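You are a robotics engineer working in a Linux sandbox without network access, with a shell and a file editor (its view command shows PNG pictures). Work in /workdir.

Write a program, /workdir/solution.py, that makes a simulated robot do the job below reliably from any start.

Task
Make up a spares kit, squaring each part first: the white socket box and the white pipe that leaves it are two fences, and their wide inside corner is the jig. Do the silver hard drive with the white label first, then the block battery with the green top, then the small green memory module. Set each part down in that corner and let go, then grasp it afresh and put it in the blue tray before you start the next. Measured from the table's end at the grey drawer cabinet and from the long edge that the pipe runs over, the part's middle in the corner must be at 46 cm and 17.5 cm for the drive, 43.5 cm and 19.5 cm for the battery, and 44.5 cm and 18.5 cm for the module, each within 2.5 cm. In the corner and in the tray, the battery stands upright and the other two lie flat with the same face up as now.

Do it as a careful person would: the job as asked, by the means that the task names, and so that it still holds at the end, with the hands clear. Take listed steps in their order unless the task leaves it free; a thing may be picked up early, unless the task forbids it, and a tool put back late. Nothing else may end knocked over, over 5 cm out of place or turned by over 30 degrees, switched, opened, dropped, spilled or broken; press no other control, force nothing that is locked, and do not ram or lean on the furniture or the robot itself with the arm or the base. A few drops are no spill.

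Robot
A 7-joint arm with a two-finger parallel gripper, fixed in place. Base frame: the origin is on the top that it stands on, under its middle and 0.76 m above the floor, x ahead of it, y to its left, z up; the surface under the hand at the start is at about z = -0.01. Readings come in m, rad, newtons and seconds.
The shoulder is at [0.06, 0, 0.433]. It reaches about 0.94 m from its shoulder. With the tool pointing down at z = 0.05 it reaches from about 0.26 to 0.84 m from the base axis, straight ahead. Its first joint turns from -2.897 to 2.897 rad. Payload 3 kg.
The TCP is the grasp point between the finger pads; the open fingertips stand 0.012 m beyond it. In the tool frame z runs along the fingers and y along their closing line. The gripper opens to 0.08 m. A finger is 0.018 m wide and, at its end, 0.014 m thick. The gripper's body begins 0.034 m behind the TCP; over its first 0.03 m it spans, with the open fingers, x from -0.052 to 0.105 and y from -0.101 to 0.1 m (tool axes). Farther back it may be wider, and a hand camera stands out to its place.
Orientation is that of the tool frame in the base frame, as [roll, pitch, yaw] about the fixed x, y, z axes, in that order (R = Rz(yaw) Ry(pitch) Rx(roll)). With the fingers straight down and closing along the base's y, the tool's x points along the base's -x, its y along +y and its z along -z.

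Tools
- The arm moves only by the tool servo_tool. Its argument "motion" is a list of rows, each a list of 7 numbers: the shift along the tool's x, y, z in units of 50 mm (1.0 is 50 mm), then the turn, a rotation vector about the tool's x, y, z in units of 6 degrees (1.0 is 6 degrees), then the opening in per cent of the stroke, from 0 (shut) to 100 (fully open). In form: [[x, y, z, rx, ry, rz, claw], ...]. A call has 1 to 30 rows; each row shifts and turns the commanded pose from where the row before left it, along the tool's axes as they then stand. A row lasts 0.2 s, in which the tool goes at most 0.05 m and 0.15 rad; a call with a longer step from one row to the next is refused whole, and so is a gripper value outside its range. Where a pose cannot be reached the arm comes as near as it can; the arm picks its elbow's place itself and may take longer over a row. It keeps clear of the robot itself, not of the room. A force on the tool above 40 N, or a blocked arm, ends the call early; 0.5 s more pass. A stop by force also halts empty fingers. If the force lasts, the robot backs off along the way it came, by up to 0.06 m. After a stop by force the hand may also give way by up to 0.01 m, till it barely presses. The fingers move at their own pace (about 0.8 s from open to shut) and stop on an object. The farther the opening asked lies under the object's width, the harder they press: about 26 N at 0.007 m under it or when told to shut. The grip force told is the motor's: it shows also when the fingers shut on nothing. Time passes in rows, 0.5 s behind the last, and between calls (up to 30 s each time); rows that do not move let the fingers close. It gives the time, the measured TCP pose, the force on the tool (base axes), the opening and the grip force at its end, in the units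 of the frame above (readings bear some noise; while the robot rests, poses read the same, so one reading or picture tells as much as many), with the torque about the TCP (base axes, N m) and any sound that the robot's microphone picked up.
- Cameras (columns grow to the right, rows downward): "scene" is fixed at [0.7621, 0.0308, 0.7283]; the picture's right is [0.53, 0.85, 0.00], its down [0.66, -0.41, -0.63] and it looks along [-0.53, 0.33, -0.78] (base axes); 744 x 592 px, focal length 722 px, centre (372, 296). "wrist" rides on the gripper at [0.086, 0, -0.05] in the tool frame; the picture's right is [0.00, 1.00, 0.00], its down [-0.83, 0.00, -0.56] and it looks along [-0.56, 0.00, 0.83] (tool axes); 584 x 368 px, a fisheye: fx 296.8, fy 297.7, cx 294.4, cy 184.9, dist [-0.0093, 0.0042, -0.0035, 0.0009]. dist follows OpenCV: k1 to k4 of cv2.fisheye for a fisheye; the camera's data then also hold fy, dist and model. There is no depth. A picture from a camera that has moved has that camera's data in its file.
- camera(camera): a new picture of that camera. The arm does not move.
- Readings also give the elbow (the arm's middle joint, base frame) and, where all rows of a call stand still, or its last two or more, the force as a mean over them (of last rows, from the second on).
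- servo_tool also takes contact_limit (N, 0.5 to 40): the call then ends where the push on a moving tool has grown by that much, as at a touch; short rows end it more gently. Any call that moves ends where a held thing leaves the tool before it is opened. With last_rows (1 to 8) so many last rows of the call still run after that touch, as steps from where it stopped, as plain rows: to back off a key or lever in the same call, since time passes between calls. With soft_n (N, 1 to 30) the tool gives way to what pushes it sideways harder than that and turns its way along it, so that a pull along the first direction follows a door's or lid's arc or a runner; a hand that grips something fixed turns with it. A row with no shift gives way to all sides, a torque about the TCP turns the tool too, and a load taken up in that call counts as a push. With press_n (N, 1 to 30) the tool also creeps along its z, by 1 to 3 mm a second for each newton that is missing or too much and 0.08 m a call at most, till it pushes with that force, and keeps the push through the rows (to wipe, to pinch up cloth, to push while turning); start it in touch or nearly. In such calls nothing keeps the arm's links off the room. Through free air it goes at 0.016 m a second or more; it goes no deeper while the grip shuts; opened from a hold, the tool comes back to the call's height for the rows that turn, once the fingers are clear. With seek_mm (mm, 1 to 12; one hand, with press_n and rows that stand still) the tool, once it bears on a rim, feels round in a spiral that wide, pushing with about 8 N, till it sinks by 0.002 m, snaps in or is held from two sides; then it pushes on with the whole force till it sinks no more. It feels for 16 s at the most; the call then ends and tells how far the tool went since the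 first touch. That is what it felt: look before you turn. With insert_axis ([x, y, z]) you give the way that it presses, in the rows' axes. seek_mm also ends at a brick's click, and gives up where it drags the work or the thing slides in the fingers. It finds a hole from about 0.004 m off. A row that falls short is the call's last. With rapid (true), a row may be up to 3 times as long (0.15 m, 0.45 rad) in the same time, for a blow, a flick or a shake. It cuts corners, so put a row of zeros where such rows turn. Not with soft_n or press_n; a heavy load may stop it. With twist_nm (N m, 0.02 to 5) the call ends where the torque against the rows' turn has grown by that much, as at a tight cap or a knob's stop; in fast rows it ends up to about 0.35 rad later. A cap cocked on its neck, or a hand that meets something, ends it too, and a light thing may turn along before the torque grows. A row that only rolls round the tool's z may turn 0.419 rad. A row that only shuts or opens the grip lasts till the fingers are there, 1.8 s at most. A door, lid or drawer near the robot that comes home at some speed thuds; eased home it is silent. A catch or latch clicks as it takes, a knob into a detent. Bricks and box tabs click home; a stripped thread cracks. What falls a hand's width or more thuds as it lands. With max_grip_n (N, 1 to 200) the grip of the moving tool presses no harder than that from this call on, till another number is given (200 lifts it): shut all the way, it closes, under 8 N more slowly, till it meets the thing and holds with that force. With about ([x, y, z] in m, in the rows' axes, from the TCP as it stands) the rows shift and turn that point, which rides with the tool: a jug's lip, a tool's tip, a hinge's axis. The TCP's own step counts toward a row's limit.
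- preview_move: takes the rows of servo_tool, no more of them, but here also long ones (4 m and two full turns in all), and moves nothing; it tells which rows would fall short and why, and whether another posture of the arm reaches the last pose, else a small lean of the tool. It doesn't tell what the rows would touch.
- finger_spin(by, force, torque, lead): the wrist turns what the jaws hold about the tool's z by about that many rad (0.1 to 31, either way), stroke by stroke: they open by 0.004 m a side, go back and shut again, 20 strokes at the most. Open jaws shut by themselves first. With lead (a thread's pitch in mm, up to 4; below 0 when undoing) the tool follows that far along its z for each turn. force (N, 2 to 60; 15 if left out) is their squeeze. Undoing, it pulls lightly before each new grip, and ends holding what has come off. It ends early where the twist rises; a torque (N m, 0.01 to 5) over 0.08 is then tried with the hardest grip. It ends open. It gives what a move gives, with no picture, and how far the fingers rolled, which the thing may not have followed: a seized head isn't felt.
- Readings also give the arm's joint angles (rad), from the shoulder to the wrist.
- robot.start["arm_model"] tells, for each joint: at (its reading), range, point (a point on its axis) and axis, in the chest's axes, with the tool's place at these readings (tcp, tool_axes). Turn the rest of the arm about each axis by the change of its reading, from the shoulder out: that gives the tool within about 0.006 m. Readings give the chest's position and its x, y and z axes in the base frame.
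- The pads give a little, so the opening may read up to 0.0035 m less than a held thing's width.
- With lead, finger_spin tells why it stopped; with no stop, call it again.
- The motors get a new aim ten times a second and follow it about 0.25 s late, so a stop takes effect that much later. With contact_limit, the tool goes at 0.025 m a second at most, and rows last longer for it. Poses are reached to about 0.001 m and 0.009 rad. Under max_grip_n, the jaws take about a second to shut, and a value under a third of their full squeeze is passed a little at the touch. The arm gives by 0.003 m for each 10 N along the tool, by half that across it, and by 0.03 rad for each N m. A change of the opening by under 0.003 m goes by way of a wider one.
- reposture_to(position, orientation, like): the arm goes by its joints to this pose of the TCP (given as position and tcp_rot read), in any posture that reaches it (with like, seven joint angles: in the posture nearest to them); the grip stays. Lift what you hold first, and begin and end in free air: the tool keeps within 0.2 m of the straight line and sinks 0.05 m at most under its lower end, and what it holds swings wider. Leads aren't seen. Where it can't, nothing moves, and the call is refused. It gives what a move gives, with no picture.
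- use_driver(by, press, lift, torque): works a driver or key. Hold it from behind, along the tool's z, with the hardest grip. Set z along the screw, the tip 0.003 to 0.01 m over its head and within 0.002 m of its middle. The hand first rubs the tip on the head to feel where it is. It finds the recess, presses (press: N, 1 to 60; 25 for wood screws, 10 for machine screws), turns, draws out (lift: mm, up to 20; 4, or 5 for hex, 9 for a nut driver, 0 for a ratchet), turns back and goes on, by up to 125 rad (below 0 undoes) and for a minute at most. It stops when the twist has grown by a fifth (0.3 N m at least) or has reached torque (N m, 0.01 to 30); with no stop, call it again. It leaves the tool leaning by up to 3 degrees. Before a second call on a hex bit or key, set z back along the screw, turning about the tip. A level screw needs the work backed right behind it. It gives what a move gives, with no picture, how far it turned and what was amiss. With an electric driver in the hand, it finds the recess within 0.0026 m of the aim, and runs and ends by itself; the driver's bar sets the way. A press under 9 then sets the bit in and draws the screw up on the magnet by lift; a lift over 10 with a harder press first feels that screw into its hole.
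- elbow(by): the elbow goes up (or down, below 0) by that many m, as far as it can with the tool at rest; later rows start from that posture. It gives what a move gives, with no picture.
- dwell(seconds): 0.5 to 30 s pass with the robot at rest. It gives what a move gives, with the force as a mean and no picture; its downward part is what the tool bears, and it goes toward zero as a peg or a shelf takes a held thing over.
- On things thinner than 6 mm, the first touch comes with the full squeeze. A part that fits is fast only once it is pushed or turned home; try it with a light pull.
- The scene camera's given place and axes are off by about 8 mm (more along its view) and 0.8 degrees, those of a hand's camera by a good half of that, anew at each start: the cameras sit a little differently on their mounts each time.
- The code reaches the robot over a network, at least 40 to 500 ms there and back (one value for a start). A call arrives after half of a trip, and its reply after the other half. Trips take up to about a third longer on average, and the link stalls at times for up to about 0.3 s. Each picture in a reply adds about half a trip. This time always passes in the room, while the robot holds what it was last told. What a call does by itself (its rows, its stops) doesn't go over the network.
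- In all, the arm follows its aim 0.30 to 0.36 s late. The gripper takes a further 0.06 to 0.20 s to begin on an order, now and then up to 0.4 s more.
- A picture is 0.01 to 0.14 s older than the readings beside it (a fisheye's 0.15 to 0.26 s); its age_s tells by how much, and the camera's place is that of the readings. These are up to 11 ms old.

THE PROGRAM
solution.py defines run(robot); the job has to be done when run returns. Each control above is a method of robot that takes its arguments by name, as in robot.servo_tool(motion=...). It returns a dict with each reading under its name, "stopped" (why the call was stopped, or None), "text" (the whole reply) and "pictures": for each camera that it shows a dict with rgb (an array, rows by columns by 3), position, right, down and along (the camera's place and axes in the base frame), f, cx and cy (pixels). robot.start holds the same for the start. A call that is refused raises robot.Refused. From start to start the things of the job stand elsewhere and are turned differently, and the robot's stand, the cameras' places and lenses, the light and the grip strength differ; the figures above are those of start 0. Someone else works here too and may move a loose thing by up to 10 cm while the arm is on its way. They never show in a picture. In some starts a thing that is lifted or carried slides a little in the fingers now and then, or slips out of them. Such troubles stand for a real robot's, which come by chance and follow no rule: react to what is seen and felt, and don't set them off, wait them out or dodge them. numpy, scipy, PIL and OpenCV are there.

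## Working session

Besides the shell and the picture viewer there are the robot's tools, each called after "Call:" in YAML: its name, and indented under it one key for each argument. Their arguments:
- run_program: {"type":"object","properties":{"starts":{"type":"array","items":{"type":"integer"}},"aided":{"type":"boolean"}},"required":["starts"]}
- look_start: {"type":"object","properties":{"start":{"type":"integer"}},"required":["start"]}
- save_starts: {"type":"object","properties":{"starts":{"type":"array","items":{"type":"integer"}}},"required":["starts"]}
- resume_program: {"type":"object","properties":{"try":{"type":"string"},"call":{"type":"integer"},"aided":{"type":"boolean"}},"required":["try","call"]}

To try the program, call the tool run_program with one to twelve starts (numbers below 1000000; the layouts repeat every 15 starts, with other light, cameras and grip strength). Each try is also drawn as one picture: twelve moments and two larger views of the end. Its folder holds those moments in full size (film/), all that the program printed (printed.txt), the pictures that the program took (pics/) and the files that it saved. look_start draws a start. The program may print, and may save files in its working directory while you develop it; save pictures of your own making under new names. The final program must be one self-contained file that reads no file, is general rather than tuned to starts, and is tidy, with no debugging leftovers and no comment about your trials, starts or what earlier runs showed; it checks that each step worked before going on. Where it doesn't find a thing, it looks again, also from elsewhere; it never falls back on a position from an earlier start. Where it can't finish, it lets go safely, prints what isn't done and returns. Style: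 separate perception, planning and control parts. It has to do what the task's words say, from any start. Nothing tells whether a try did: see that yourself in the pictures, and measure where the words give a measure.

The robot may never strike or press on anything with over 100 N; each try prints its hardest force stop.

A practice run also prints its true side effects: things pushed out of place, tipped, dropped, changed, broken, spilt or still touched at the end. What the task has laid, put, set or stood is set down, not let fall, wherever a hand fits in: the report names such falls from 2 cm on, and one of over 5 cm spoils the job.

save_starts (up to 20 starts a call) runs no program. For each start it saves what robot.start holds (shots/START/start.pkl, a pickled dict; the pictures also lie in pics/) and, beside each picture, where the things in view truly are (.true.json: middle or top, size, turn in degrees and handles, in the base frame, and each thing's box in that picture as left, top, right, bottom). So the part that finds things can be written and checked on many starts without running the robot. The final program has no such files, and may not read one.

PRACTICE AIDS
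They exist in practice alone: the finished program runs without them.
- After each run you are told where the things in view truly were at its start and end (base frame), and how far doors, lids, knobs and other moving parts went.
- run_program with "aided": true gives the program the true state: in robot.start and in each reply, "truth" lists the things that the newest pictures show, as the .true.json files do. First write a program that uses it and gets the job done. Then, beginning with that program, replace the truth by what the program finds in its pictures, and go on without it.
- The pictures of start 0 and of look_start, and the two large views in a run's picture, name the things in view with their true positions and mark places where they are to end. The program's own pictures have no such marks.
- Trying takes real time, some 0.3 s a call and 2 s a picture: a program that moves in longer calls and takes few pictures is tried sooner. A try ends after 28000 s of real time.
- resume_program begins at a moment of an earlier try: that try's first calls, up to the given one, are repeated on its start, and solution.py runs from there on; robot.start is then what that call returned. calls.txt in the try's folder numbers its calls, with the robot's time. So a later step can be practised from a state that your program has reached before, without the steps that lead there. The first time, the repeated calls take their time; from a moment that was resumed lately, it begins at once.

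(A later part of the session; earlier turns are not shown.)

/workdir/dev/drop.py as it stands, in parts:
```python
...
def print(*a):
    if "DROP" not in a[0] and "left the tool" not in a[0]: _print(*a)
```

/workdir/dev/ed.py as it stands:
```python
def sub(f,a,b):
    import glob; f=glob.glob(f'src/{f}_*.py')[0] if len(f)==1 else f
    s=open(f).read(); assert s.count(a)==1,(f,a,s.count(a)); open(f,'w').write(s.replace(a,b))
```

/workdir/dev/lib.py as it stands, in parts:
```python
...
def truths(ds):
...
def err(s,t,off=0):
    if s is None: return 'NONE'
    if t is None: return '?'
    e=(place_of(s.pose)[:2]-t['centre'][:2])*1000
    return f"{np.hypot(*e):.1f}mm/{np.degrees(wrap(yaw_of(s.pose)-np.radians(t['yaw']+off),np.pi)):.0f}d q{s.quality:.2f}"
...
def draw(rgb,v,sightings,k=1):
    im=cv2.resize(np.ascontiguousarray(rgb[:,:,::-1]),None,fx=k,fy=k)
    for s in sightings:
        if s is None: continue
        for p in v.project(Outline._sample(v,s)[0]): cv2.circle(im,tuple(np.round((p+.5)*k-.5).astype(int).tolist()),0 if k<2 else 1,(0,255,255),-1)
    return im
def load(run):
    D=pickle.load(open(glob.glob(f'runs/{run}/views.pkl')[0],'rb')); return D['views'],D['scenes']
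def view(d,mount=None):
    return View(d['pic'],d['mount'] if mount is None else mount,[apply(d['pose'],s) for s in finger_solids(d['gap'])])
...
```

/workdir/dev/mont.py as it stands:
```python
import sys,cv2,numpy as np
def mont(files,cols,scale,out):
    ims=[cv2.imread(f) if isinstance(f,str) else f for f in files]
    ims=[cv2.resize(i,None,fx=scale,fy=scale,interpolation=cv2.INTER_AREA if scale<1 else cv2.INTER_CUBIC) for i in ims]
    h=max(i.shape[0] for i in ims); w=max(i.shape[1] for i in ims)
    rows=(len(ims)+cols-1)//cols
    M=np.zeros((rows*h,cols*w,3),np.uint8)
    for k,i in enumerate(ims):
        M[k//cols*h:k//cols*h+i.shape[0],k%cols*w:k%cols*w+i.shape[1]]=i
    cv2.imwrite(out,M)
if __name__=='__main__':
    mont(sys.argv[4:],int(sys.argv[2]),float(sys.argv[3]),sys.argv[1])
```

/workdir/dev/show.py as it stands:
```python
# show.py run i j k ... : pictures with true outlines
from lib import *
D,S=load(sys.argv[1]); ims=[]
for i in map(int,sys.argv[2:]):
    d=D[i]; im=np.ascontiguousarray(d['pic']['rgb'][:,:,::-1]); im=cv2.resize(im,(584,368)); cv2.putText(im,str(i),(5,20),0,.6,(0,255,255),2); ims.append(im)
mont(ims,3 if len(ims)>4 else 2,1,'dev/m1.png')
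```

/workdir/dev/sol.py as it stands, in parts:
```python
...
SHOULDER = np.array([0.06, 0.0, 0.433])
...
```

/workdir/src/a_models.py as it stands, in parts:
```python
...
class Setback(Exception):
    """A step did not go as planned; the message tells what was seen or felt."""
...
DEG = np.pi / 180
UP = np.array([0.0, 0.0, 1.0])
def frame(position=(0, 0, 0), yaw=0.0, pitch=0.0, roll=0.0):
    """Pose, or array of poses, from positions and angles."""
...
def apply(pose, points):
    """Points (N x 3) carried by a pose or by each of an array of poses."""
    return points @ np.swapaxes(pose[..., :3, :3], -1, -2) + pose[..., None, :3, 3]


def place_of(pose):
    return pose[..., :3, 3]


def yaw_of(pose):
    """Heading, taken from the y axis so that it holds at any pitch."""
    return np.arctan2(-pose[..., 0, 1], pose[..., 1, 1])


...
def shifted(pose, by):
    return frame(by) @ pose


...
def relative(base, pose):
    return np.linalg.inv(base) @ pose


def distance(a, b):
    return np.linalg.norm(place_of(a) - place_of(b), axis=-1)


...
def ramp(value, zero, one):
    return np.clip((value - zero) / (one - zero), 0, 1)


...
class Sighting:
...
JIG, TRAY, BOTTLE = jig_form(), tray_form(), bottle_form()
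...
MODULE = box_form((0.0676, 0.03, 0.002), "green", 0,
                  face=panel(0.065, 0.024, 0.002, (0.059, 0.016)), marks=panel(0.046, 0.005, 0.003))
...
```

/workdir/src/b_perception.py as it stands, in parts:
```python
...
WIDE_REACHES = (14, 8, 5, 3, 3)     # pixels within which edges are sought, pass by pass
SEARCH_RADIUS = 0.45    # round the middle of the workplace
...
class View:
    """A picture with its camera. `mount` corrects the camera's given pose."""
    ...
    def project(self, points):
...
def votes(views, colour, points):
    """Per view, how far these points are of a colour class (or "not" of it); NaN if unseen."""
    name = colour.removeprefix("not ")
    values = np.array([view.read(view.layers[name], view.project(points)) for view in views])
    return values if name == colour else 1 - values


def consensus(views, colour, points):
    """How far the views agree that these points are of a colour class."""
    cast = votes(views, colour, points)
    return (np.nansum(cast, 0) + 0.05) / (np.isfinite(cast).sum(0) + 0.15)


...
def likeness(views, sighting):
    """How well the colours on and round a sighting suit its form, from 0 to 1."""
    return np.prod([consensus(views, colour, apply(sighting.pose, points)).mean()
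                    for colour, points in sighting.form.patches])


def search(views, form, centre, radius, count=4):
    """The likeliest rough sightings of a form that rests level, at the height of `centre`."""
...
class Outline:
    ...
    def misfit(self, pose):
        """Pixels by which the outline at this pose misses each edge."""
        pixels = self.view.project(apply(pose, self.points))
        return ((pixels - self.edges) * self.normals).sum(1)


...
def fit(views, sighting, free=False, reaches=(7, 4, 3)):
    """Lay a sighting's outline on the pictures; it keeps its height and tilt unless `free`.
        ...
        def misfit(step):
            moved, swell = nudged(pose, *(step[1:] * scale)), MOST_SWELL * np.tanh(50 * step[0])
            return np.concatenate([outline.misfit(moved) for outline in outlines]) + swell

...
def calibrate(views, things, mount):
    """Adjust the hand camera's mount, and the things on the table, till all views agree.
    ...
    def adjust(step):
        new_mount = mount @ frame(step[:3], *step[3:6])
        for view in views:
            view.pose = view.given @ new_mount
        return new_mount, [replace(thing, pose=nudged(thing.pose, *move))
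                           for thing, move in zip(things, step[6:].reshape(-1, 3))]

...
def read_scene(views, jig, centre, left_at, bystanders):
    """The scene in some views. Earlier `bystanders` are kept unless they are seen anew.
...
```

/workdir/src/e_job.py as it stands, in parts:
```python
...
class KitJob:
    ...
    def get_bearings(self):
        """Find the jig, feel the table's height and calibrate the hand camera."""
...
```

```bash
cd /workdir && cat dev/lib.py; grep -h "CAL" runs/0[12]*/log.txt | awk '{$1="";$2="";print}' | paste - - | cut -c1-140 | tail -75; python3 dev/show.py 023_start47 1 2 3 4 5 6 7 8 0 && echo done
```

```text
import glob,pickle,time,sys,numpy as np
np.set_printoptions(precision=4,suppress=True,linewidth=200)
open('dev/sol.py','w').write(''.join(open(f).read() for f in sorted(glob.glob('src/*.py'))))
from sol import *
from mont import mont
NAMES={'spare hard drive':DRIVE,'spare memory module':MODULE,'blue parts tray':TRAY}
def truths(ds):
    tr={}
    ty=([t['yaw'] for d in ds for t in d['truth'] if t['name'] in('orange work table','insulating tape')]+[0])[0]
    for d in ds:
        for t in d['truth']:
            if 'centre' not in t: continue
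            n=t['name']
            if n=='block battery' and abs(wrap(t['yaw']-ty+15,360))<1.1: n='blue'
            tr[n]=t
    return tr
def err(s,t,off=0):
    if s is None: return 'NONE'
    if t is None: return '?'
    e=(place_of(s.pose)[:2]-t['centre'][:2])*1000
    return f"{np.hypot(*e):.1f}mm/{np.degrees(wrap(yaw_of(s.pose)-np.radians(t['yaw']+off),np.pi)):.0f}d q{s.quality:.2f}"
def mkview(d,mount=np.eye(4)):
    H=frame(d['p']); H[:3,:3]=d['R']; H=H@HAND_TO_TOOL
    return View(d['pic'],mount,[apply(H,s) for s in finger_solids(d['gap'])]) if d['cam']=='wrist' else View(d['pic'])
def draw(rgb,v,sightings,k=1):
    im=cv2.resize(np.ascontiguousarray(rgb[:,:,::-1]),None,fx=k,fy=k)
    for s in sightings:
        if s is None: continue
        for p in v.project(Outline._sample(v,s)[0]): cv2.circle(im,tuple(np.round((p+.5)*k-.5).astype(int).tolist()),0 if k<2 else 1,(0,255,255),-1)
    return im
def load(run):
    D=pickle.load(open(glob.glob(f'runs/{run}/views.pkl')[0],'rb')); return D['views'],D['scenes']
def view(d,mount=None):
    return View(d['pic'],d['mount'] if mount is None else mount,[apply(d['pose'],s) for s in finger_solids(d['gap'])])
def true_parts(ds,sc=None):
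    """true sightings (level) of the three parts from the newest truths in ds"""
    out={}
    for d in ds:
        for t in d['truth']:
            if 'centre' not in t or 'foot_top_z' not in t: continue
            P=frame((*t['centre'][:2],t['foot_top_z'][0]),t['yaw']*DEG); n=t['name']
            if n=='spare hard drive': out[0]=(P,t['tilt'])
            if n=='spare memory module': out[2]=(P@frame(yaw=np.pi/2),t['tilt'])
            if n=='block battery':
                blue=abs(wrap(t['yaw']*DEG-yaw_of(sc['jig'])-np.pi+15*DEG))<1.6*DEG
                out[3 if blue else 1]=(P,t['tilt'])
    return out
def scene_from(s):
    return Scene(Sighting(JIG,s['jig']),Sighting(TRAY,s['tray']),{PARTS[k]:Sighting(PARTS[k].form,p) for k,p in s['parts'].items()},{(BOTTLE if b else OTHER_BATTERY):Sighting(BOTTLE if b else OTHER_BATTERY,p) for b,p in s['by'].items()},s['clutter'].copy())
def terr_img(sc,k=2):
    T=Terrain(sc); im=cv2.applyColorMap(np.clip(np.sqrt(T.widened[0]/.06)*255,0,255).astype(np.uint8),cv2.COLORMAP_BONE)
    return cv2.resize(np.ascontiguousarray(im.transpose(1,0,2)[::-1][170:490,100:420]),None,fx=k,fy=k,interpolation=0)
  CAL [ -4.3 7.1 -14.2] [ 0.3 25.8 -28.8] 0.0	  CAL [ 1.5 0.3 -5.6] [-1.9 4. 6.5] -0.0099
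  CAL [ 1.6 7. -14.3] [0.4 4.7 2.3] 0.0	  CAL [ 1.2 0.3 -6. ] [-2.2 4.8 6.2] -0.0096
  CAL [-17. 0.5 1.1] [ 3.2 62.1 -91. ] 0.0	  CAL [-0.2 -0.3 0.7] [ 2.8 1.4 -1. ] 0.0005
  CAL [ 7.6 6. -14.7] [ -2.1 -16.6 33.8] 0.0	  CAL [ 2.1 0.4 -5.9] [-1.7 2.3 6.6] -0.0098
  CAL [-8. -0.4 0.6] [ 2.5 30. -44.1] 0.0	  CAL [ 0.3 -0.2 1.1] [ 3. 0.2 -0.6] 0.0002
  CAL [ 5.7 0.9 -14.5] [ -7.4 -29.3 41.3] 0.0	  CAL [-1.5 -4.7 -5.2] [-7.3 -4.4 5. ] -0.0096
  CAL [-14.7 0.3 0.9] [ 3.3 53.8 -79.2] 0.0	  CAL [-0.4 -0.4 1.1] [ 3.2 1.8 -1.5] 0.0001
  CAL [ 5.3 -3.7 1. ] [ -4.2 -20.2 29.7] 0.0	  CAL [-1.7 -3.8 1.6] [-4. 4.4 -5.3] 0.0002
  CAL [ 0.3 4. -9.1] [-2.7 -1.4 17.3] 0.0	  CAL [-2.4 -2.3 -0.1] [-4.2 7. 8.1] -0.0099
  CAL [-0.4 4.4 -9.2] [-2.2 0.6 16. ] 0.0	  CAL [-2.2 -1.6 -0.4] [-3.4 6.2 8.9] -0.0096
  CAL [ -9.3 7.5 -16. ] [ -2.6 46.8 -60.7] 0.0	  CAL [ 2.6 1.1 -6.6] [-3.8 5. -0.3] -0.0099
  CAL [ 7. 1. -3.3] [ -6.6 -12. 17.2] 0.0	  CAL [ 3.2 -4.2 5.3] [-6.1 1. -1. ] -0.0094
  CAL [ 8.2 2.2 -8.7] [ 3. -15.3 28.5] 0.0	  CAL [ 2.9 -3.6 0.1] [3. 2.5 4. ] -0.0098
  CAL [-2.6 4. -8.7] [ 6.7 12.2 -14.6] 0.0	  CAL [-0.3 -2.2 0.6] [ 5.8 3.6 -0.7] -0.0099
  CAL [18.4 9.9 -2.9] [ 6.1 -65.9 95. ] 0.0	  CAL [0.1 3.8 5.6] [ 7.4 2.3 -6.6] -0.0099
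  CAL [ 17.4 7.1 -13.4] [ -9.3 -53.2 79.5] 0.0	  CAL [ 3.1 1.1 -4.3] [-8.3 -1.6 0.8] -0.0099
  CAL [ 8.9 2.1 -5.2] [ -6.6 -18.1 35.3] 0.0	  CAL [ 2.4 -3.3 4.1] [-5.6 5.5 -1.1] -0.0097
  CAL [-29.3 4. -1.7] [ 3.2 110.3 -150.5] 0.0	  CAL [-0.1 -4.5 4.9] [0.3 5.4 3.1] -0.0093
  CAL [-8. 2.9 -2.9] [-10.6 24. -36. ] 0.0	  CAL [-1. -3.1 6. ] [-12. -1.6 0.6] -0.0094
  CAL [ -3.3 0.9 -10.7] [2.4 6.5 0.1] 0.0	  CAL [-3. 0.4 -9.9] [1. 5.5 1.8] 0.0003
  CAL [ 4.7 3.7 -4.8] [ 1.2 13.6 -1. ] 0.0	  CAL [ 6.4 -2. 3.8] [0.8 7.1 8.5] -0.0098
  CAL [15. 6.3 4.3] [ -1.6 -37.9 56. ] 0.0	  CAL [ 3.8 0.2 12.2] [-1.4 4.1 -4.5] -0.0098
  CAL [ -9.3 0.7 -10.6] [ 1.8 27.8 -32.1] 0.0	  CAL [-2.8 0.2 -9.9] [0.8 4.8 2.3] 0.0001
  CAL [-1.7 0.4 7.4] [ 0.8 4.6 -7.2] 0.0	  CAL [-0.2 0.6 7.6] [ 1.1 -1.6 3.7] 0.0
  CAL [ 10. 2.3 -11.9] [ 0.9 -25.2 38.7] 0.0	  CAL [ 2.9 -4.3 -3. ] [-0.7 -0.5 1. ] -0.0098
  CAL [-8.1 4.1 -1.1] [ -0.1 33.1 -49. ] 0.0	  CAL [ 1.4 -2.3 7.6] [-1.5 -2.2 3.5] -0.0098
  CAL [-4.1 3. -0.2] [ -0.9 17. -11.5] 0.0	  CAL [-1.1 -2.8 9.1] [-1.6 4.9 9.1] -0.0096
  CAL [20.3 3.3 -9.5] [ -2. -59.2 82.3] 0.0	  CAL [ 4.6 -2.9 -0.8] [-1.4 -3.9 0.6] -0.0097
  CAL [-3.6 -1.7 2.2] [ -3.5 11. -15.3] 0.0	  CAL [-1.3 -1. 2.6] [-1.8 2.9 -5.1] 0.0004
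  CAL [ 1.3 2.1 -3.3] [ 3.3 0.1 12.6] 0.0	  CAL [-0.3 -4. 5.4] [1.8 6. 3.2] -0.0096
  CAL [ -1.6 -1. -10.7] [ -7.1 10. -20.9] 0.0	  CAL [ 3.1 -0.5 -10.3] [-6.8 -6. 1.1] 0.0005
  CAL [-22.9 4.5 -1.7] [ -10. 78.6 -116.2] 0.0	  CAL [-1.3 -3.9 6.5] [-13.3 -0.9 -0.6] -0.0099
  CAL [ -0.3 6.8 -11.7] [-1.4 -3.6 11.7] 0.0	  CAL [-2.8 0.4 -3.1] [-3. 5.1 -0.7] -0.0097
  CAL [-20.1 2.1 -10.4] [ 0.1 70.5 -91.1] 0.0	  CAL [-1.1 -3.8 -2.1] [1.2 4.8 3.4] -0.0097
  CAL [ 3.2 6.5 -8.2] [ 3.4 -10.1 20.5] 0.0	  CAL [0.5 0.8 1. ] [ 3.5 -1.1 8.2] -0.0099
  CAL [-13. 9.3 -14.5] [ -5.8 44.4 -57.5] 0.0	  CAL [-0.9 2.8 -6. ] [-7.5 1.3 4.4] -0.0096
  CAL [ 15.9 8. -12.7] [ -1.2 -29.5 38.2] 0.0	  CAL [ 10.7 6.2 -11.9] [ -3.5 -16.8 29.6] 0.0
  CAL [ 4.5 0.1 -3.3] [-3.8 4.8 -2.6] -0.0099	  CAL [-1. -0.2 -7.6] [-5.7 7. 0.1] 0.0
  CAL [-1.9 -0.5 -7.1] [-7.1 8.8 0.3] 0.0005	  CAL [-10. 5.8 -8.7] [ -4.2 11.4 -24.3] 0.0
  CAL [-6.1 -0.2 0.4] [-4.5 -2.7 -4.9] -0.0098	  CAL [-10.4 0.1 -2.8] [ -0.4 57.8 -66.7] 0.0
  CAL [ 3.9 -5.9 5.2] [-1.6 6.6 9.5] -0.0096	  CAL [ 4.6 0.5 -16.7] [-2.3 -1.2 10.4] 0.0
  CAL [ 2.2 -5.8 -6.5] [-3.7 5.5 4.4] -0.0099	  CAL [-27. 0.6 8. ] [ -7. 120.6 -171.7] 0.0
  CAL [-5.2 -1.6 7.7] [ -8.5 41.3 -60. ] 0.0002	
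done
```

```bash
cd /workdir && python3 - <<'E'
import sys; sys.path.insert(0,'dev')
from ed import sub
sub('b','''    The things keep their heights. The views are updated.
    """''','''    The things keep their heights. The views are updated. As views from round one centre do not
    tell the turn about it, a light pull keeps the mount's axes near the given ones.
    """''')
sub('b','''        return np.concatenate([outline.misfit(thing.pose)
                               for thing, own in zip(adjust(step)[1], outlines) for outline in own])
''','''        new_mount, moved = adjust(step)
        pull = np.tile(25 * Rotation.from_matrix(new_mount[:3, :3]).as_rotvec(), 200)
        return np.concatenate([pull] + [outline.misfit(thing.pose)
                                        for thing, own in zip(moved, outlines) for outline in own])
''')
E
cat > dev/t30.py <<'E'
# replay get_bearings' perception on recorded runs
from lib import *
import os,re
def one(run):
    D,S=load(run)
    if D[0]['cam']!='scene': return
    ov=[View(D[0]['pic'])]
    found=[g for form in (JIG,TRAY) for g in search(ov,form,SHOULDER*(1,1,0),.95,1)]
    centre=np.mean([place_of(g.pose) for g in found],0)
    views=[view(d,np.eye(4)) for d in D[1:6]]
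    things=[g for form in (JIG,TRAY) for g in search(views,form,centre,SEARCH_RADIUS,1)]
    J=S[-1]['jig']
    e0=relative(J,things[0].pose)
    mount,(jig,tray)=calibrate(views,things,np.eye(4))
    q=fit(views,jig).quality
    rv=lambda m:(Rotation.from_matrix(m[:3,:3]).as_rotvec()*1000).round(0)
    out=f"{run} guess {(e0[:2,3]*1000).round()} {yaw_of(e0)/DEG:.1f} rot {rv(mount)} q {q:.2f} qt {fit(views,tray).quality:.2f}"
    if S[0]['n']==6 and S[1]['n']==9:
        scene=read_scene(views,jig,centre,{},{})
        views+=[view(d,np.eye(4)) for d in D[6:9]]
        rise=S[1]['jig'][2,3]*UP
        things=[replace(t,pose=shifted(t.pose,rise)) for t in (scene.jig,scene.tray,*scene.parts.values())]
        mount=relative(views[0].given,shifted(views[0].given@mount,rise))
        m,th=calibrate(views,things,mount)
        tr=truths(D[:9])
        out+=f" n{len(scene.parts)} | d {(place_of(relative(D[-1]['mount'],m))*1000).round(1)} {rv(relative(D[-1]['mount'],m))} q {fit(views,th[0]).quality:.2f} tray {err(th[1],tr.get('blue parts tray'))[:-6]} drive {err(th[2],tr.get('spare hard drive'))[:-6]}"
    print(out,flush=True)
for pat in sys.argv[1:]:
    for r in sorted(glob.glob('runs/'+pat)):
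        if os.path.exists(r+'/views.pkl'): one(r[5:])
E
ls runs/*/views.pkl | wc -l; df -h . | tail -1; timeout 560 python3 dev/t30.py '023*' '022*' 2>&1 | tail -20
```

```text
70
/dev/vda        252G  7.3G   74G   9% /
023_start40 guess [-346.  144.] 171.1 rot [-1. -2. -1.] q 0.21 qt 0.83
023_start41 guess [-3.  5.] 0.0 rot [-5.  4.  3.] q 0.73 qt 0.94 n3 | d [0.1 0.1 0. ] [ 0. -0.  0.] q 0.71 tray 0.6mm/-0d drive 0.8mm/-0d
023_start42 guess [4. 1.] 0.1 rot [-4. -3. -2.] q 0.74 qt 0.97 n3 | d [-0.1  0.1  0. ] [0. 0. 0.] q 0.74 tray 0.6mm/-0d drive 0.7mm/-0d
023_start43 guess [-2. -1.] 0.2 rot [-1.  8.  5.] q 0.74 qt 0.97 n3 | d [ 0.1 -0.   0. ] [-0. -0. -0.] q 0.69 tray 0.5mm/-0d drive 0.7mm/-0d
023_start44 guess [0. 3.] 0.1 rot [-2.  4.  2.] q 0.76 qt 0.88 n3 | d [0.1 0.1 0. ] [ 0. -0. -0.] q 0.70 tray 0.8mm/0d drive 0.8mm/0d
023_start47 guess [-9.  1.] -7.3 rot [-7.  2.  1.] q 0.64 qt 0.87 n3 | d [11.   1.2  0.1] [  1. -42.  64.] q 0.64 tray 1.2mm/-0d drive 1.3mm/-0d
022_start17 guess [ 2. -2.] 0.1 rot [-3.  0.  0.] q 0.67 qt 0.84 n3 | d [ 0.1  0.  -0. ] [ 0. -0.  0.] q 0.65 tray 1.0mm/-0d drive 1.0mm/-0d
022_start25 guess [ 1. -0.] 0.2 rot [3. 5. 4.] q 0.71 qt 0.98 n3 | d [ 0.1 -0.1  0. ] [-0. -0.  0.] q 0.75 tray 0.3mm/-0d drive 0.4mm/-1d
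022_start26 guess [1. 5.] 0.0 rot [-6. -3. -2.] q 0.67 qt 0.94 n3 | d [-0.1  0.1  0.1] [ 0.  0. -0.] q 0.66 tray 0.6mm/-0d drive 0.6mm/0d
022_start27 guess [-2.  1.] -0.0 rot [-9. -1. -1.] q 0.75 qt 0.90 n3 | d [-0.1  0.3  0.1] [ 1.  0. -0.] q 0.80 tray 0.9mm/0d drive 1.0mm/0d
022_start28 guess [-4.  4.] 0.1 rot [-1.  3.  2.] q 0.74 qt 0.97 n3 | d [0.1 0.  0. ] [ 0. -0.  0.] q 0.68 tray 0.9mm/-0d drive 0.8mm/-0d
022_start29 guess [1. 4.] 0.2 rot [0. 5. 3.] q 0.70 qt 0.99 n3 | d [ 0.1 -0.1  0. ] [-0. -0. -0.] q 0.64 tray 0.4mm/-0d drive 0.9mm/0d
022_start37 guess [-2.  6.] 0.1 rot [3. 2. 2.] q 0.73 qt 0.99 n3 | d [-0.  -0.1 -0. ] [-0.  0. -0.] q 0.69 tray 0.7mm/-0d drive 1.0mm/-0d
022_start39 guess [-9. 12.] 0.1 rot [-5.  3.  2.] q 0.72 qt 0.99 n3 | d [-0.   0.2  0. ] [ 0.  0. -0.] q 0.74 tray 0.7mm/-0d drive 1.2mm/0d
```

```bash
cd /workdir && cat > dev/t31.py <<'E'
from lib import *
D,S=load(sys.argv[1])
ov=[View(D[0]['pic'])]
J=S[-1]['jig']
for form in (JIG,TRAY):
    for g in search(ov,form,SHOULDER*(1,1,0),.95,3): print('ov',place_of(g.pose),yaw_of(g.pose)/DEG,likeness(ov,g))
print('true',place_of(J),yaw_of(J)/DEG,place_of(S[-1]['tray']))
found=[g for form in (JIG,TRAY) for g in search(ov,form,SHOULDER*(1,1,0),.95,1)]
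centre=np.mean([place_of(g.pose) for g in found],0)
views=[view(d,np.eye(4)) for d in D[1:6]]
gs=search(views,JIG,centre,SEARCH_RADIUS,4)
T=Sighting(JIG,frame((*J[:2,3],0),yaw_of(J)))
for g in gs+[T]: print(place_of(g.pose),round(yaw_of(g.pose)/DEG),likeness(views,g).round(2),[consensus(views,c,apply(g.pose,p)).mean().round(2) for c,p in JIG.patches],fit(views,g,reaches=WIDE_REACHES).quality)
mont([cv2.resize(draw(d['pic']['rgb'],v,[gs[0]]),(584,368)) for d,v in zip(D[:6],ov+views)],3,1,'dev/m1.png')
E
python3 dev/t31.py 023_start40 2>&1 | tail -20
```

```text
ov [-0.26   0.286  0.   ] 75.0 0.14540115703370085
ov [0.598 0.4   0.   ] 42.0 0.13569468871154197
ov [ 0.376 -0.05   0.   ] 105.0 0.1299352729696033
ov [0.334 0.502 0.   ] 50.00000000000001 0.7809091221199819
ov [0.4  0.58 0.  ] 50.00000000000001 0.3490086726839933
ov [0.262 0.424 0.   ] 50.00000000000001 0.3397582475337269
true [ 0.5817  0.405  -0.0099] 44.920215347115224 [ 0.3035  0.5164 -0.0099]
[0.235 0.262 0.   ] -144 0.09 [np.float64(0.59), np.float64(0.45), np.float64(0.38), np.float64(0.91)] 0.13051305130513052
[0.457 0.454 0.   ] -48 0.07 [np.float64(0.37), np.float64(0.58), np.float64(0.52), np.float64(0.65)] 0.16953316953316952
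[0.157 0.184 0.   ] -90 0.07 [np.float64(0.72), np.float64(0.58), np.float64(0.26), np.float64(0.61)] 0.11926605504587157
[ 0.187 -0.02   0.   ] 72 0.05 [np.float64(0.72), np.float64(0.6), np.float64(0.31), np.float64(0.4)] 0.06401384083044982
[0.5817 0.405  0.    ] 45 0.01 [np.float64(0.77), np.float64(0.03), np.float64(0.51), np.float64(0.68)] 0.5423728813559322
```

View /workdir/dev/m1.png

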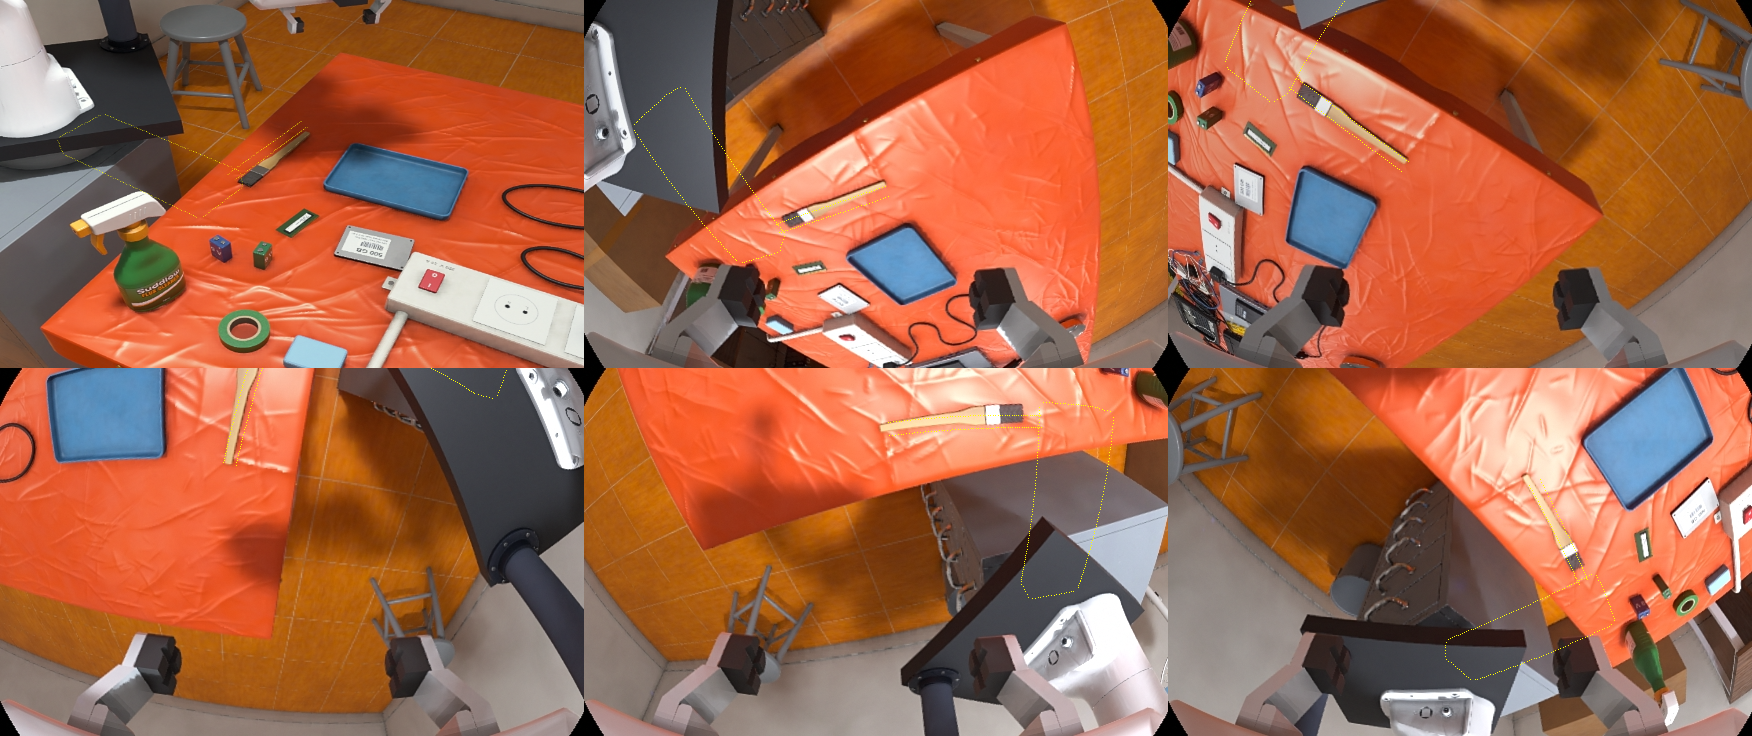

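Call:
save_starts:
  starts: [100,101,102,103,104,105,106,107,108,109,110,111,112,113,114,115,116,117,118,119]

```text
shots/100: start.pkl, pics/000_scene.true.json, pics/000_wrist.true.json
shots/101: start.pkl, pics/000_scene.true.json, pics/000_wrist.true.json
shots/102: start.pkl, pics/000_scene.true.json, pics/000_wrist.true.json
shots/103: start.pkl, pics/000_scene.true.json, pics/000_wrist.true.json
shots/104: start.pkl, pics/000_scene.true.json, pics/000_wrist.true.json
shots/105: start.pkl, pics/000_scene.true.json, pics/000_wrist.true.json
shots/106: start.pkl, pics/000_scene.true.json, pics/000_wrist.true.json
shots/107: start.pkl, pics/000_scene.true.json, pics/000_wrist.true.json
shots/108: start.pkl, pics/000_scene.true.json, pics/000_wrist.true.json
shots/109: start.pkl, pics/000_scene.true.json, pics/000_wrist.true.json
shots/110: start.pkl, pics/000_scene.true.json, pics/000_wrist.true.json
shots/111: start.pkl, pics/000_scene.true.json, pics/000_wrist.true.json
shots/112: start.pkl, pics/000_scene.true.json, pics/000_wrist.true.json
shots/113: start.pkl, pics/000_scene.true.json, pics/000_wrist.true.json
shots/114: start.pkl, pics/000_scene.true.json, pics/000_wrist.true.json
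shots/115: start.pkl, pics/000_scene.true.json, pics/000_wrist.true.json
shots/116: start.pkl, pics/000_scene.true.json, pics/000_wrist.true.json
shots/117: start.pkl, pics/000_scene.true.json, pics/000_wrist.true.json
shots/118: start.pkl, pics/000_scene.true.json, pics/000_wrist.true.json
shots/119: start.pkl, pics/000_scene.true.json, pics/000_wrist.true.json
```

Call:
save_starts:
  starts: [120,121,122,123,124,125,126,127,128,129,130,131,132,133,134,135,136,137,138,139]

```text
shots/120: start.pkl, pics/000_scene.true.json, pics/000_wrist.true.json
shots/121: start.pkl, pics/000_scene.true.json, pics/000_wrist.true.json
shots/122: start.pkl, pics/000_scene.true.json, pics/000_wrist.true.json
shots/123: start.pkl, pics/000_scene.true.json, pics/000_wrist.true.json
shots/124: start.pkl, pics/000_scene.true.json, pics/000_wrist.true.json
shots/125: start.pkl, pics/000_scene.true.json, pics/000_wrist.true.json
shots/126: start.pkl, pics/000_scene.true.json, pics/000_wrist.true.json
shots/127: start.pkl, pics/000_scene.true.json, pics/000_wrist.true.json
shots/128: start.pkl, pics/000_scene.true.json, pics/000_wrist.true.json
shots/129: start.pkl, pics/000_scene.true.json, pics/000_wrist.true.json
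shots/130: start.pkl, pics/000_scene.true.json, pics/000_wrist.true.json
shots/131: start.pkl, pics/000_scene.true.json, pics/000_wrist.true.json
shots/132: start.pkl, pics/000_scene.true.json, pics/000_wrist.true.json
shots/133: start.pkl, pics/000_scene.true.json, pics/000_wrist.true.json
shots/134: start.pkl, pics/000_scene.true.json, pics/000_wrist.true.json
shots/135: start.pkl, pics/000_scene.true.json, pics/000_wrist.true.json
shots/136: start.pkl, pics/000_scene.true.json, pics/000_wrist.true.json
shots/137: start.pkl, pics/000_scene.true.json, pics/000_wrist.true.json
shots/138: start.pkl, pics/000_scene.true.json, pics/000_wrist.true.json
shots/139: start.pkl, pics/000_scene.true.json, pics/000_wrist.true.json
```

Call:
save_starts:
  starts: [140,141,142,143,144,145,146,147,148,149,150,151,152,153,154,155,156,157,158,159]

```text
shots/140: start.pkl, pics/000_scene.true.json, pics/000_wrist.true.json
shots/141: start.pkl, pics/000_scene.true.json, pics/000_wrist.true.json
shots/142: start.pkl, pics/000_scene.true.json, pics/000_wrist.true.json
shots/143: start.pkl, pics/000_scene.true.json, pics/000_wrist.true.json
shots/144: start.pkl, pics/000_scene.true.json, pics/000_wrist.true.json
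shots/145: start.pkl, pics/000_scene.true.json, pics/000_wrist.true.json
shots/146: start.pkl, pics/000_scene.true.json, pics/000_wrist.true.json
shots/147: start.pkl, pics/000_scene.true.json, pics/000_wrist.true.json
shots/148: start.pkl, pics/000_scene.true.json, pics/000_wrist.true.json
shots/149: start.pkl, pics/000_scene.true.json, pics/000_wrist.true.json
shots/150: start.pkl, pics/000_scene.true.json, pics/000_wrist.true.json
shots/151: start.pkl, pics/000_scene.true.json, pics/000_wrist.true.json
shots/152: start.pkl, pics/000_scene.true.json, pics/000_wrist.true.json
shots/153: start.pkl, pics/000_scene.true.json, pics/000_wrist.true.json
shots/154: start.pkl, pics/000_scene.true.json, pics/000_wrist.true.json
shots/155: start.pkl, pics/000_scene.true.json, pics/000_wrist.true.json
shots/156: start.pkl, pics/000_scene.true.json, pics/000_wrist.true.json
shots/157: start.pkl, pics/000_scene.true.json, pics/000_wrist.true.json
shots/158: start.pkl, pics/000_scene.true.json, pics/000_wrist.true.json
shots/159: start.pkl, pics/000_scene.true.json, pics/000_wrist.true.json
```

```bash
cd /workdir && cat > dev/t32.py <<'E'
# overview stage on saved starts
from lib import *
import json,os
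JT={}
for r in sorted(glob.glob('runs/0[12]*/views.pkl')):
    n=int(r.split('start')[1].split('/')[0])
    if n%15 in JT or n==47: continue
    S=pickle.load(open(r,'rb'))['scenes']
    if S and len(S)>1: JT[n%15]=(S[1]['jig'],S[1]['tray'])
pickle.dump(JT,open('dev/JT.pkl','wb'))
ims=[]
for n in sorted(map(int,os.listdir('shots'))):
    st=pickle.load(open(f'shots/{n}/start.pkl','rb')); v=[View(st['pictures']['scene'])]
    J,T=JT[n%15]
    ts=search(v,TRAY,SHOULDER*(1,1,0),.95,4); j=search(v,JIG,SHOULDER*(1,1,0),.95,1)
    j2=search(v,JIG,place_of(ts[0].pose),SEARCH_RADIUS,1) if ts else []
    f=lambda g,P:f"{distance(g[0].pose,P)*1000:.0f}/{likeness(v,g[0]):.2f}" if g else 'none'
    bad=any(not g or distance(g[0].pose,P)>.06 for g,P in((ts,T),(j,J),(j2,J)))
    rival=max([likeness(v,t) for t in ts if distance(t.pose,T)>.2]+[0])
    if bad or likeness(v,ts[0])<.5 or rival>.25: print(n,n%15,'tray',f(ts,T),f'rival {rival:.2f}','jig',f(j,J),'jig2',f(j2,J),f'{distance(J,T):.2f}',flush=True)
    if n>=100: ims.append(cv2.resize(st['pictures']['scene']['rgb'][:,:,::-1],(186,148),interpolation=cv2.INTER_AREA))
mont(ims,10,1,'dev/m1.png')
E
timeout 570 python3 dev/t32.py 2>&1 | tail -50
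```

```text
16 1 tray 23/0.82 rival 0.48 jig 13/0.35 jig2 13/0.35 0.30
22 7 tray 33/0.78 rival 0.35 jig 33/0.33 jig2 33/0.33 0.29
105 0 tray 25/0.83 rival 0.34 jig 18/0.32 jig2 18/0.32 0.29
110 5 tray 22/0.74 rival 0.39 jig 30/0.42 jig2 30/0.42 0.32
111 6 tray 33/0.82 rival 0.32 jig 15/0.20 jig2 15/0.20 0.35
123 3 tray 3/0.74 rival 0.29 jig 9/0.33 jig2 8/0.34 0.34
145 10 tray 13/0.80 rival 0.31 jig 19/0.45 jig2 19/0.45 0.30
146 11 tray 18/0.75 rival 0.29 jig 25/0.41 jig2 25/0.41 0.34
152 2 tray 8/0.78 rival 0.31 jig 14/0.39 jig2 14/0.39 0.36
159 9 tray 15/0.83 rival 0.00 jig 18/0.22 jig2 188/0.08 0.34
```

View /workdir/dev/m1.png

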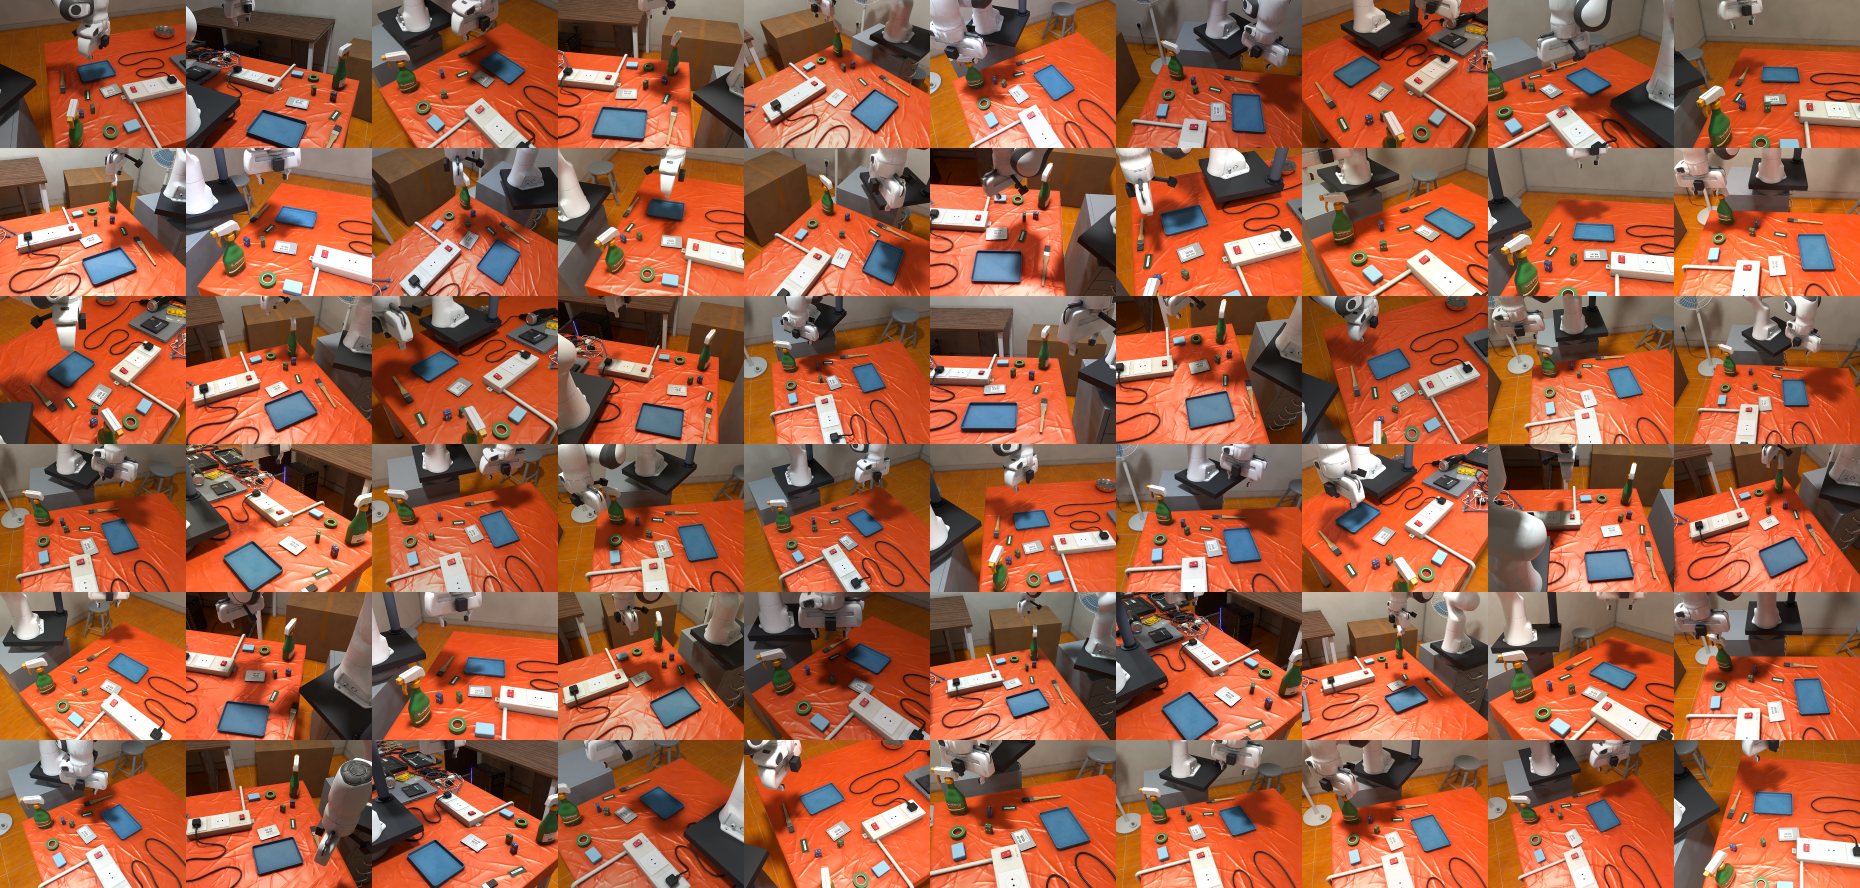

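```bash
cd /workdir && python3 - <<'E'
import sys; sys.path.insert(0,'dev')
from ed import sub
sub('e','''        found = [guess for form in (JIG, TRAY)
                 for guess in search(views, form, SHOULDER * (1, 1, 0), 0.95, 1)]
        if not found:
            raise Setback("neither the jig nor the tray is in sight")
        return np.mean([place_of(guess.pose) for guess in found], axis=0)
''','''        trays, jigs = (search(views, form, SHOULDER * (1, 1, 0), 0.95) for form in (TRAY, JIG))
        if not trays:
            raise Setback("the tray is not in sight")
        jigs = [jig for jig in jigs if distance(jig.pose, trays[0].pose) < SEARCH_RADIUS]
        return np.mean([place_of(guess.pose) for guess in trays[:1] + jigs[:1]], axis=0)
''')
sub('e','''        if self.scene is None:
            self.get_bearings()
''','''        if self.scene is None or self.setbacks == SETBACKS_TO_RESTART:
            self.get_bearings()
''')
sub('e','''MOST_SETBACKS = 9           # in a row
''','''MOST_SETBACKS = 9           # in a row
SETBACKS_TO_RESTART = 4     # after so many, the bearings are taken afresh
''')
E
python3 - <<'E'
import sys; sys.path.insert(0,'dev')
from lib import *
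D,S=load('023_start42'); ims=[]
for i in [1,2,3,9,10,199,200,201,202,203,204,205,206,207,208]:
    d=D[i]; v=view(d); t=[t for t in d['truth'] if t['name']=='spare memory module']
    if not t: continue
    p=v.project(np.array(t[0]['centre'])).round().astype(int)
    im=cv2.getRectSubPix(np.ascontiguousarray(d['pic']['rgb'][:,:,::-1]),(120,120),(float(p[0]),float(p[1])))
    im=cv2.resize(im,None,fx=2.5,fy=2.5,interpolation=cv2.INTER_CUBIC); cv2.putText(im,f"{i} t{t[0]['tilt']}",(5,20),0,.6,(0,255,255),2); ims.append(im)
mont(ims,5,1,'dev/m1.png'); print('ok')
E
```

```text
ok
```

View /workdir/dev/m1.png

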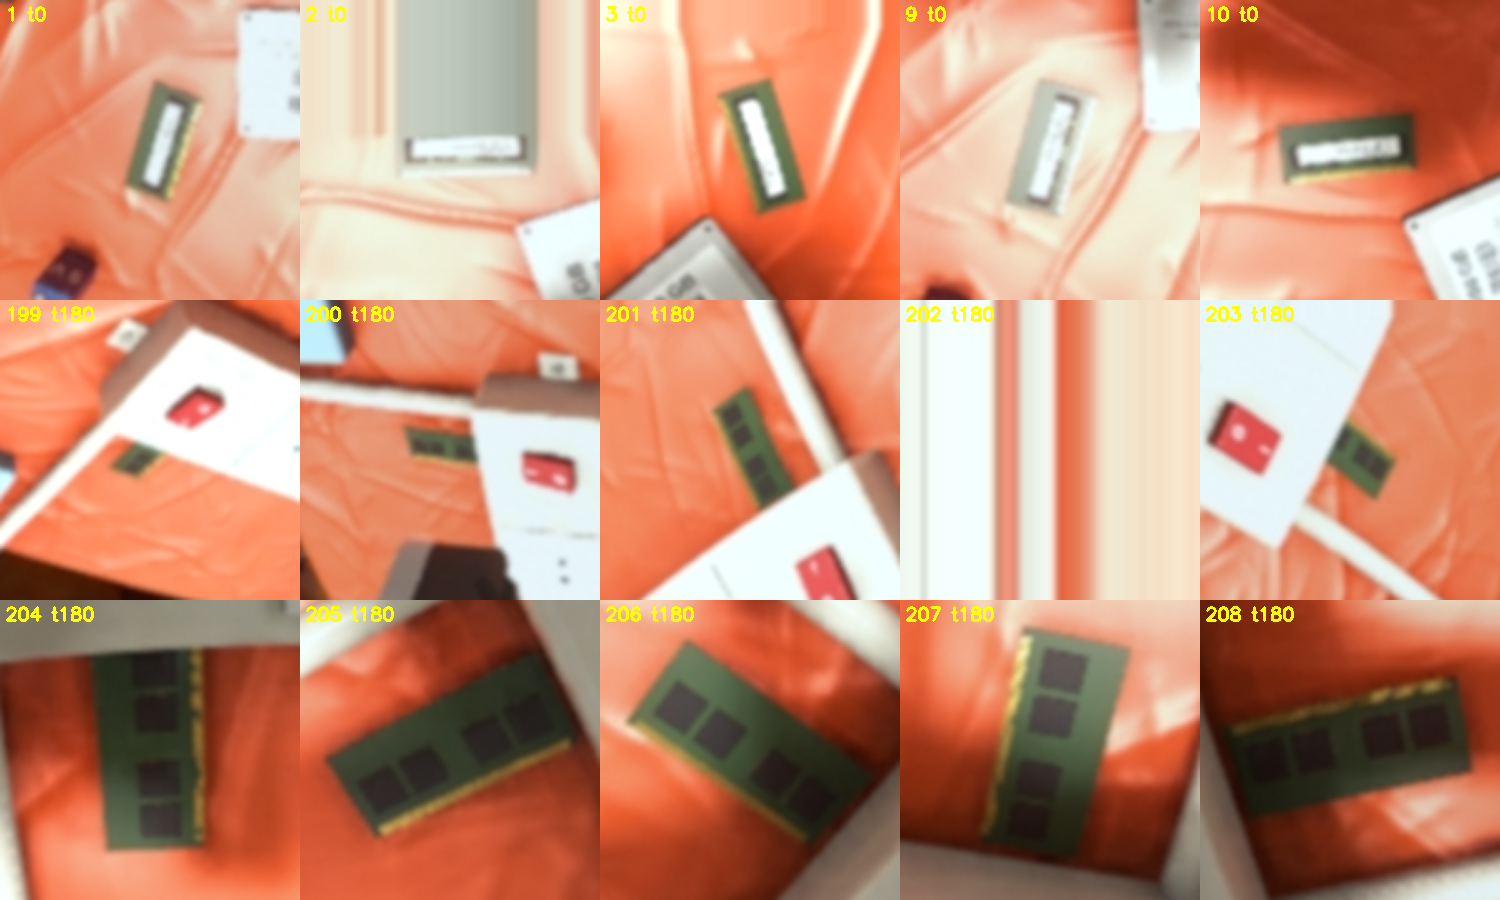

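```bash
cd /workdir && cp -r src src_v2 && python3 - <<'E'
import sys; sys.path.insert(0,'dev')
from ed import sub
sub('b','''            "speck": small * ramp(bright / (least + 30), 0.02, 0.1),
''','''            "speck": small * ramp(bright / (least + 30), 0.02, 0.1), "whiteness": least,
''')
E
cat > dev/t33.py <<'E'
from lib import *
import os
R={0:[],180:[]}
for r in sorted(glob.glob('runs/0[12]*/views.pkl'))[::-1]:
    run=r.split('/')[1]
    if run=='023_start47': continue
    D,S=load(run)
    for s in S[1:][-4:]+S[1:2]:
        if 2 not in s['parts']: continue
        ds=D[s['n']-5:s['n']]; t=truths(ds).get('spare memory module')
        if not t: continue
        vs=[view(d,D[-1]['mount']) for d in ds]; P=s['parts'][2]
        (_,board),_,(_,label)=MODULE.patches
        a,b=(np.nanmean(votes(vs,'whiteness',apply(P,p))) for p in (label,board))
        R[180 if t['tilt']>90 else 0].append((round(float(a-b)),round(float(a/b),2),run,s['n']))
    if time.process_time()>500: break
for k in R: print(k,len(R[k]),sorted(R[k])[:6],sorted(R[k],key=lambda x:x[1])[:6],sep='\n')
E
timeout 575 python3 dev/t33.py 2>&1 | tail
```

```text
0
188
[(66, 2.06, '015_start3', 9), (76, 3.58, '019_start23', 9), (81, 3.65, '014_start3', 9), (82, 3.1, '019_start22', 36), (85, 3.99, '019_start22', 22), (86, 2.54, '021_start33', 9)]
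[(102, 1.83, '020_start27', 81), (110, 1.97, '020_start27', 92), (66, 2.06, '015_start3', 9), (138, 2.22, '023_start43', 92), (131, 2.22, '023_start40', 126), (110, 2.22, '020_start27', 73)]
180
3
[(-21, 0.82, '023_start42', 204), (-19, 0.82, '023_start42', 217), (-12, 0.78, '023_start42', 231)]
[(-12, 0.78, '023_start42', 231), (-21, 0.82, '023_start42', 204), (-19, 0.82, '023_start42', 217)]
```

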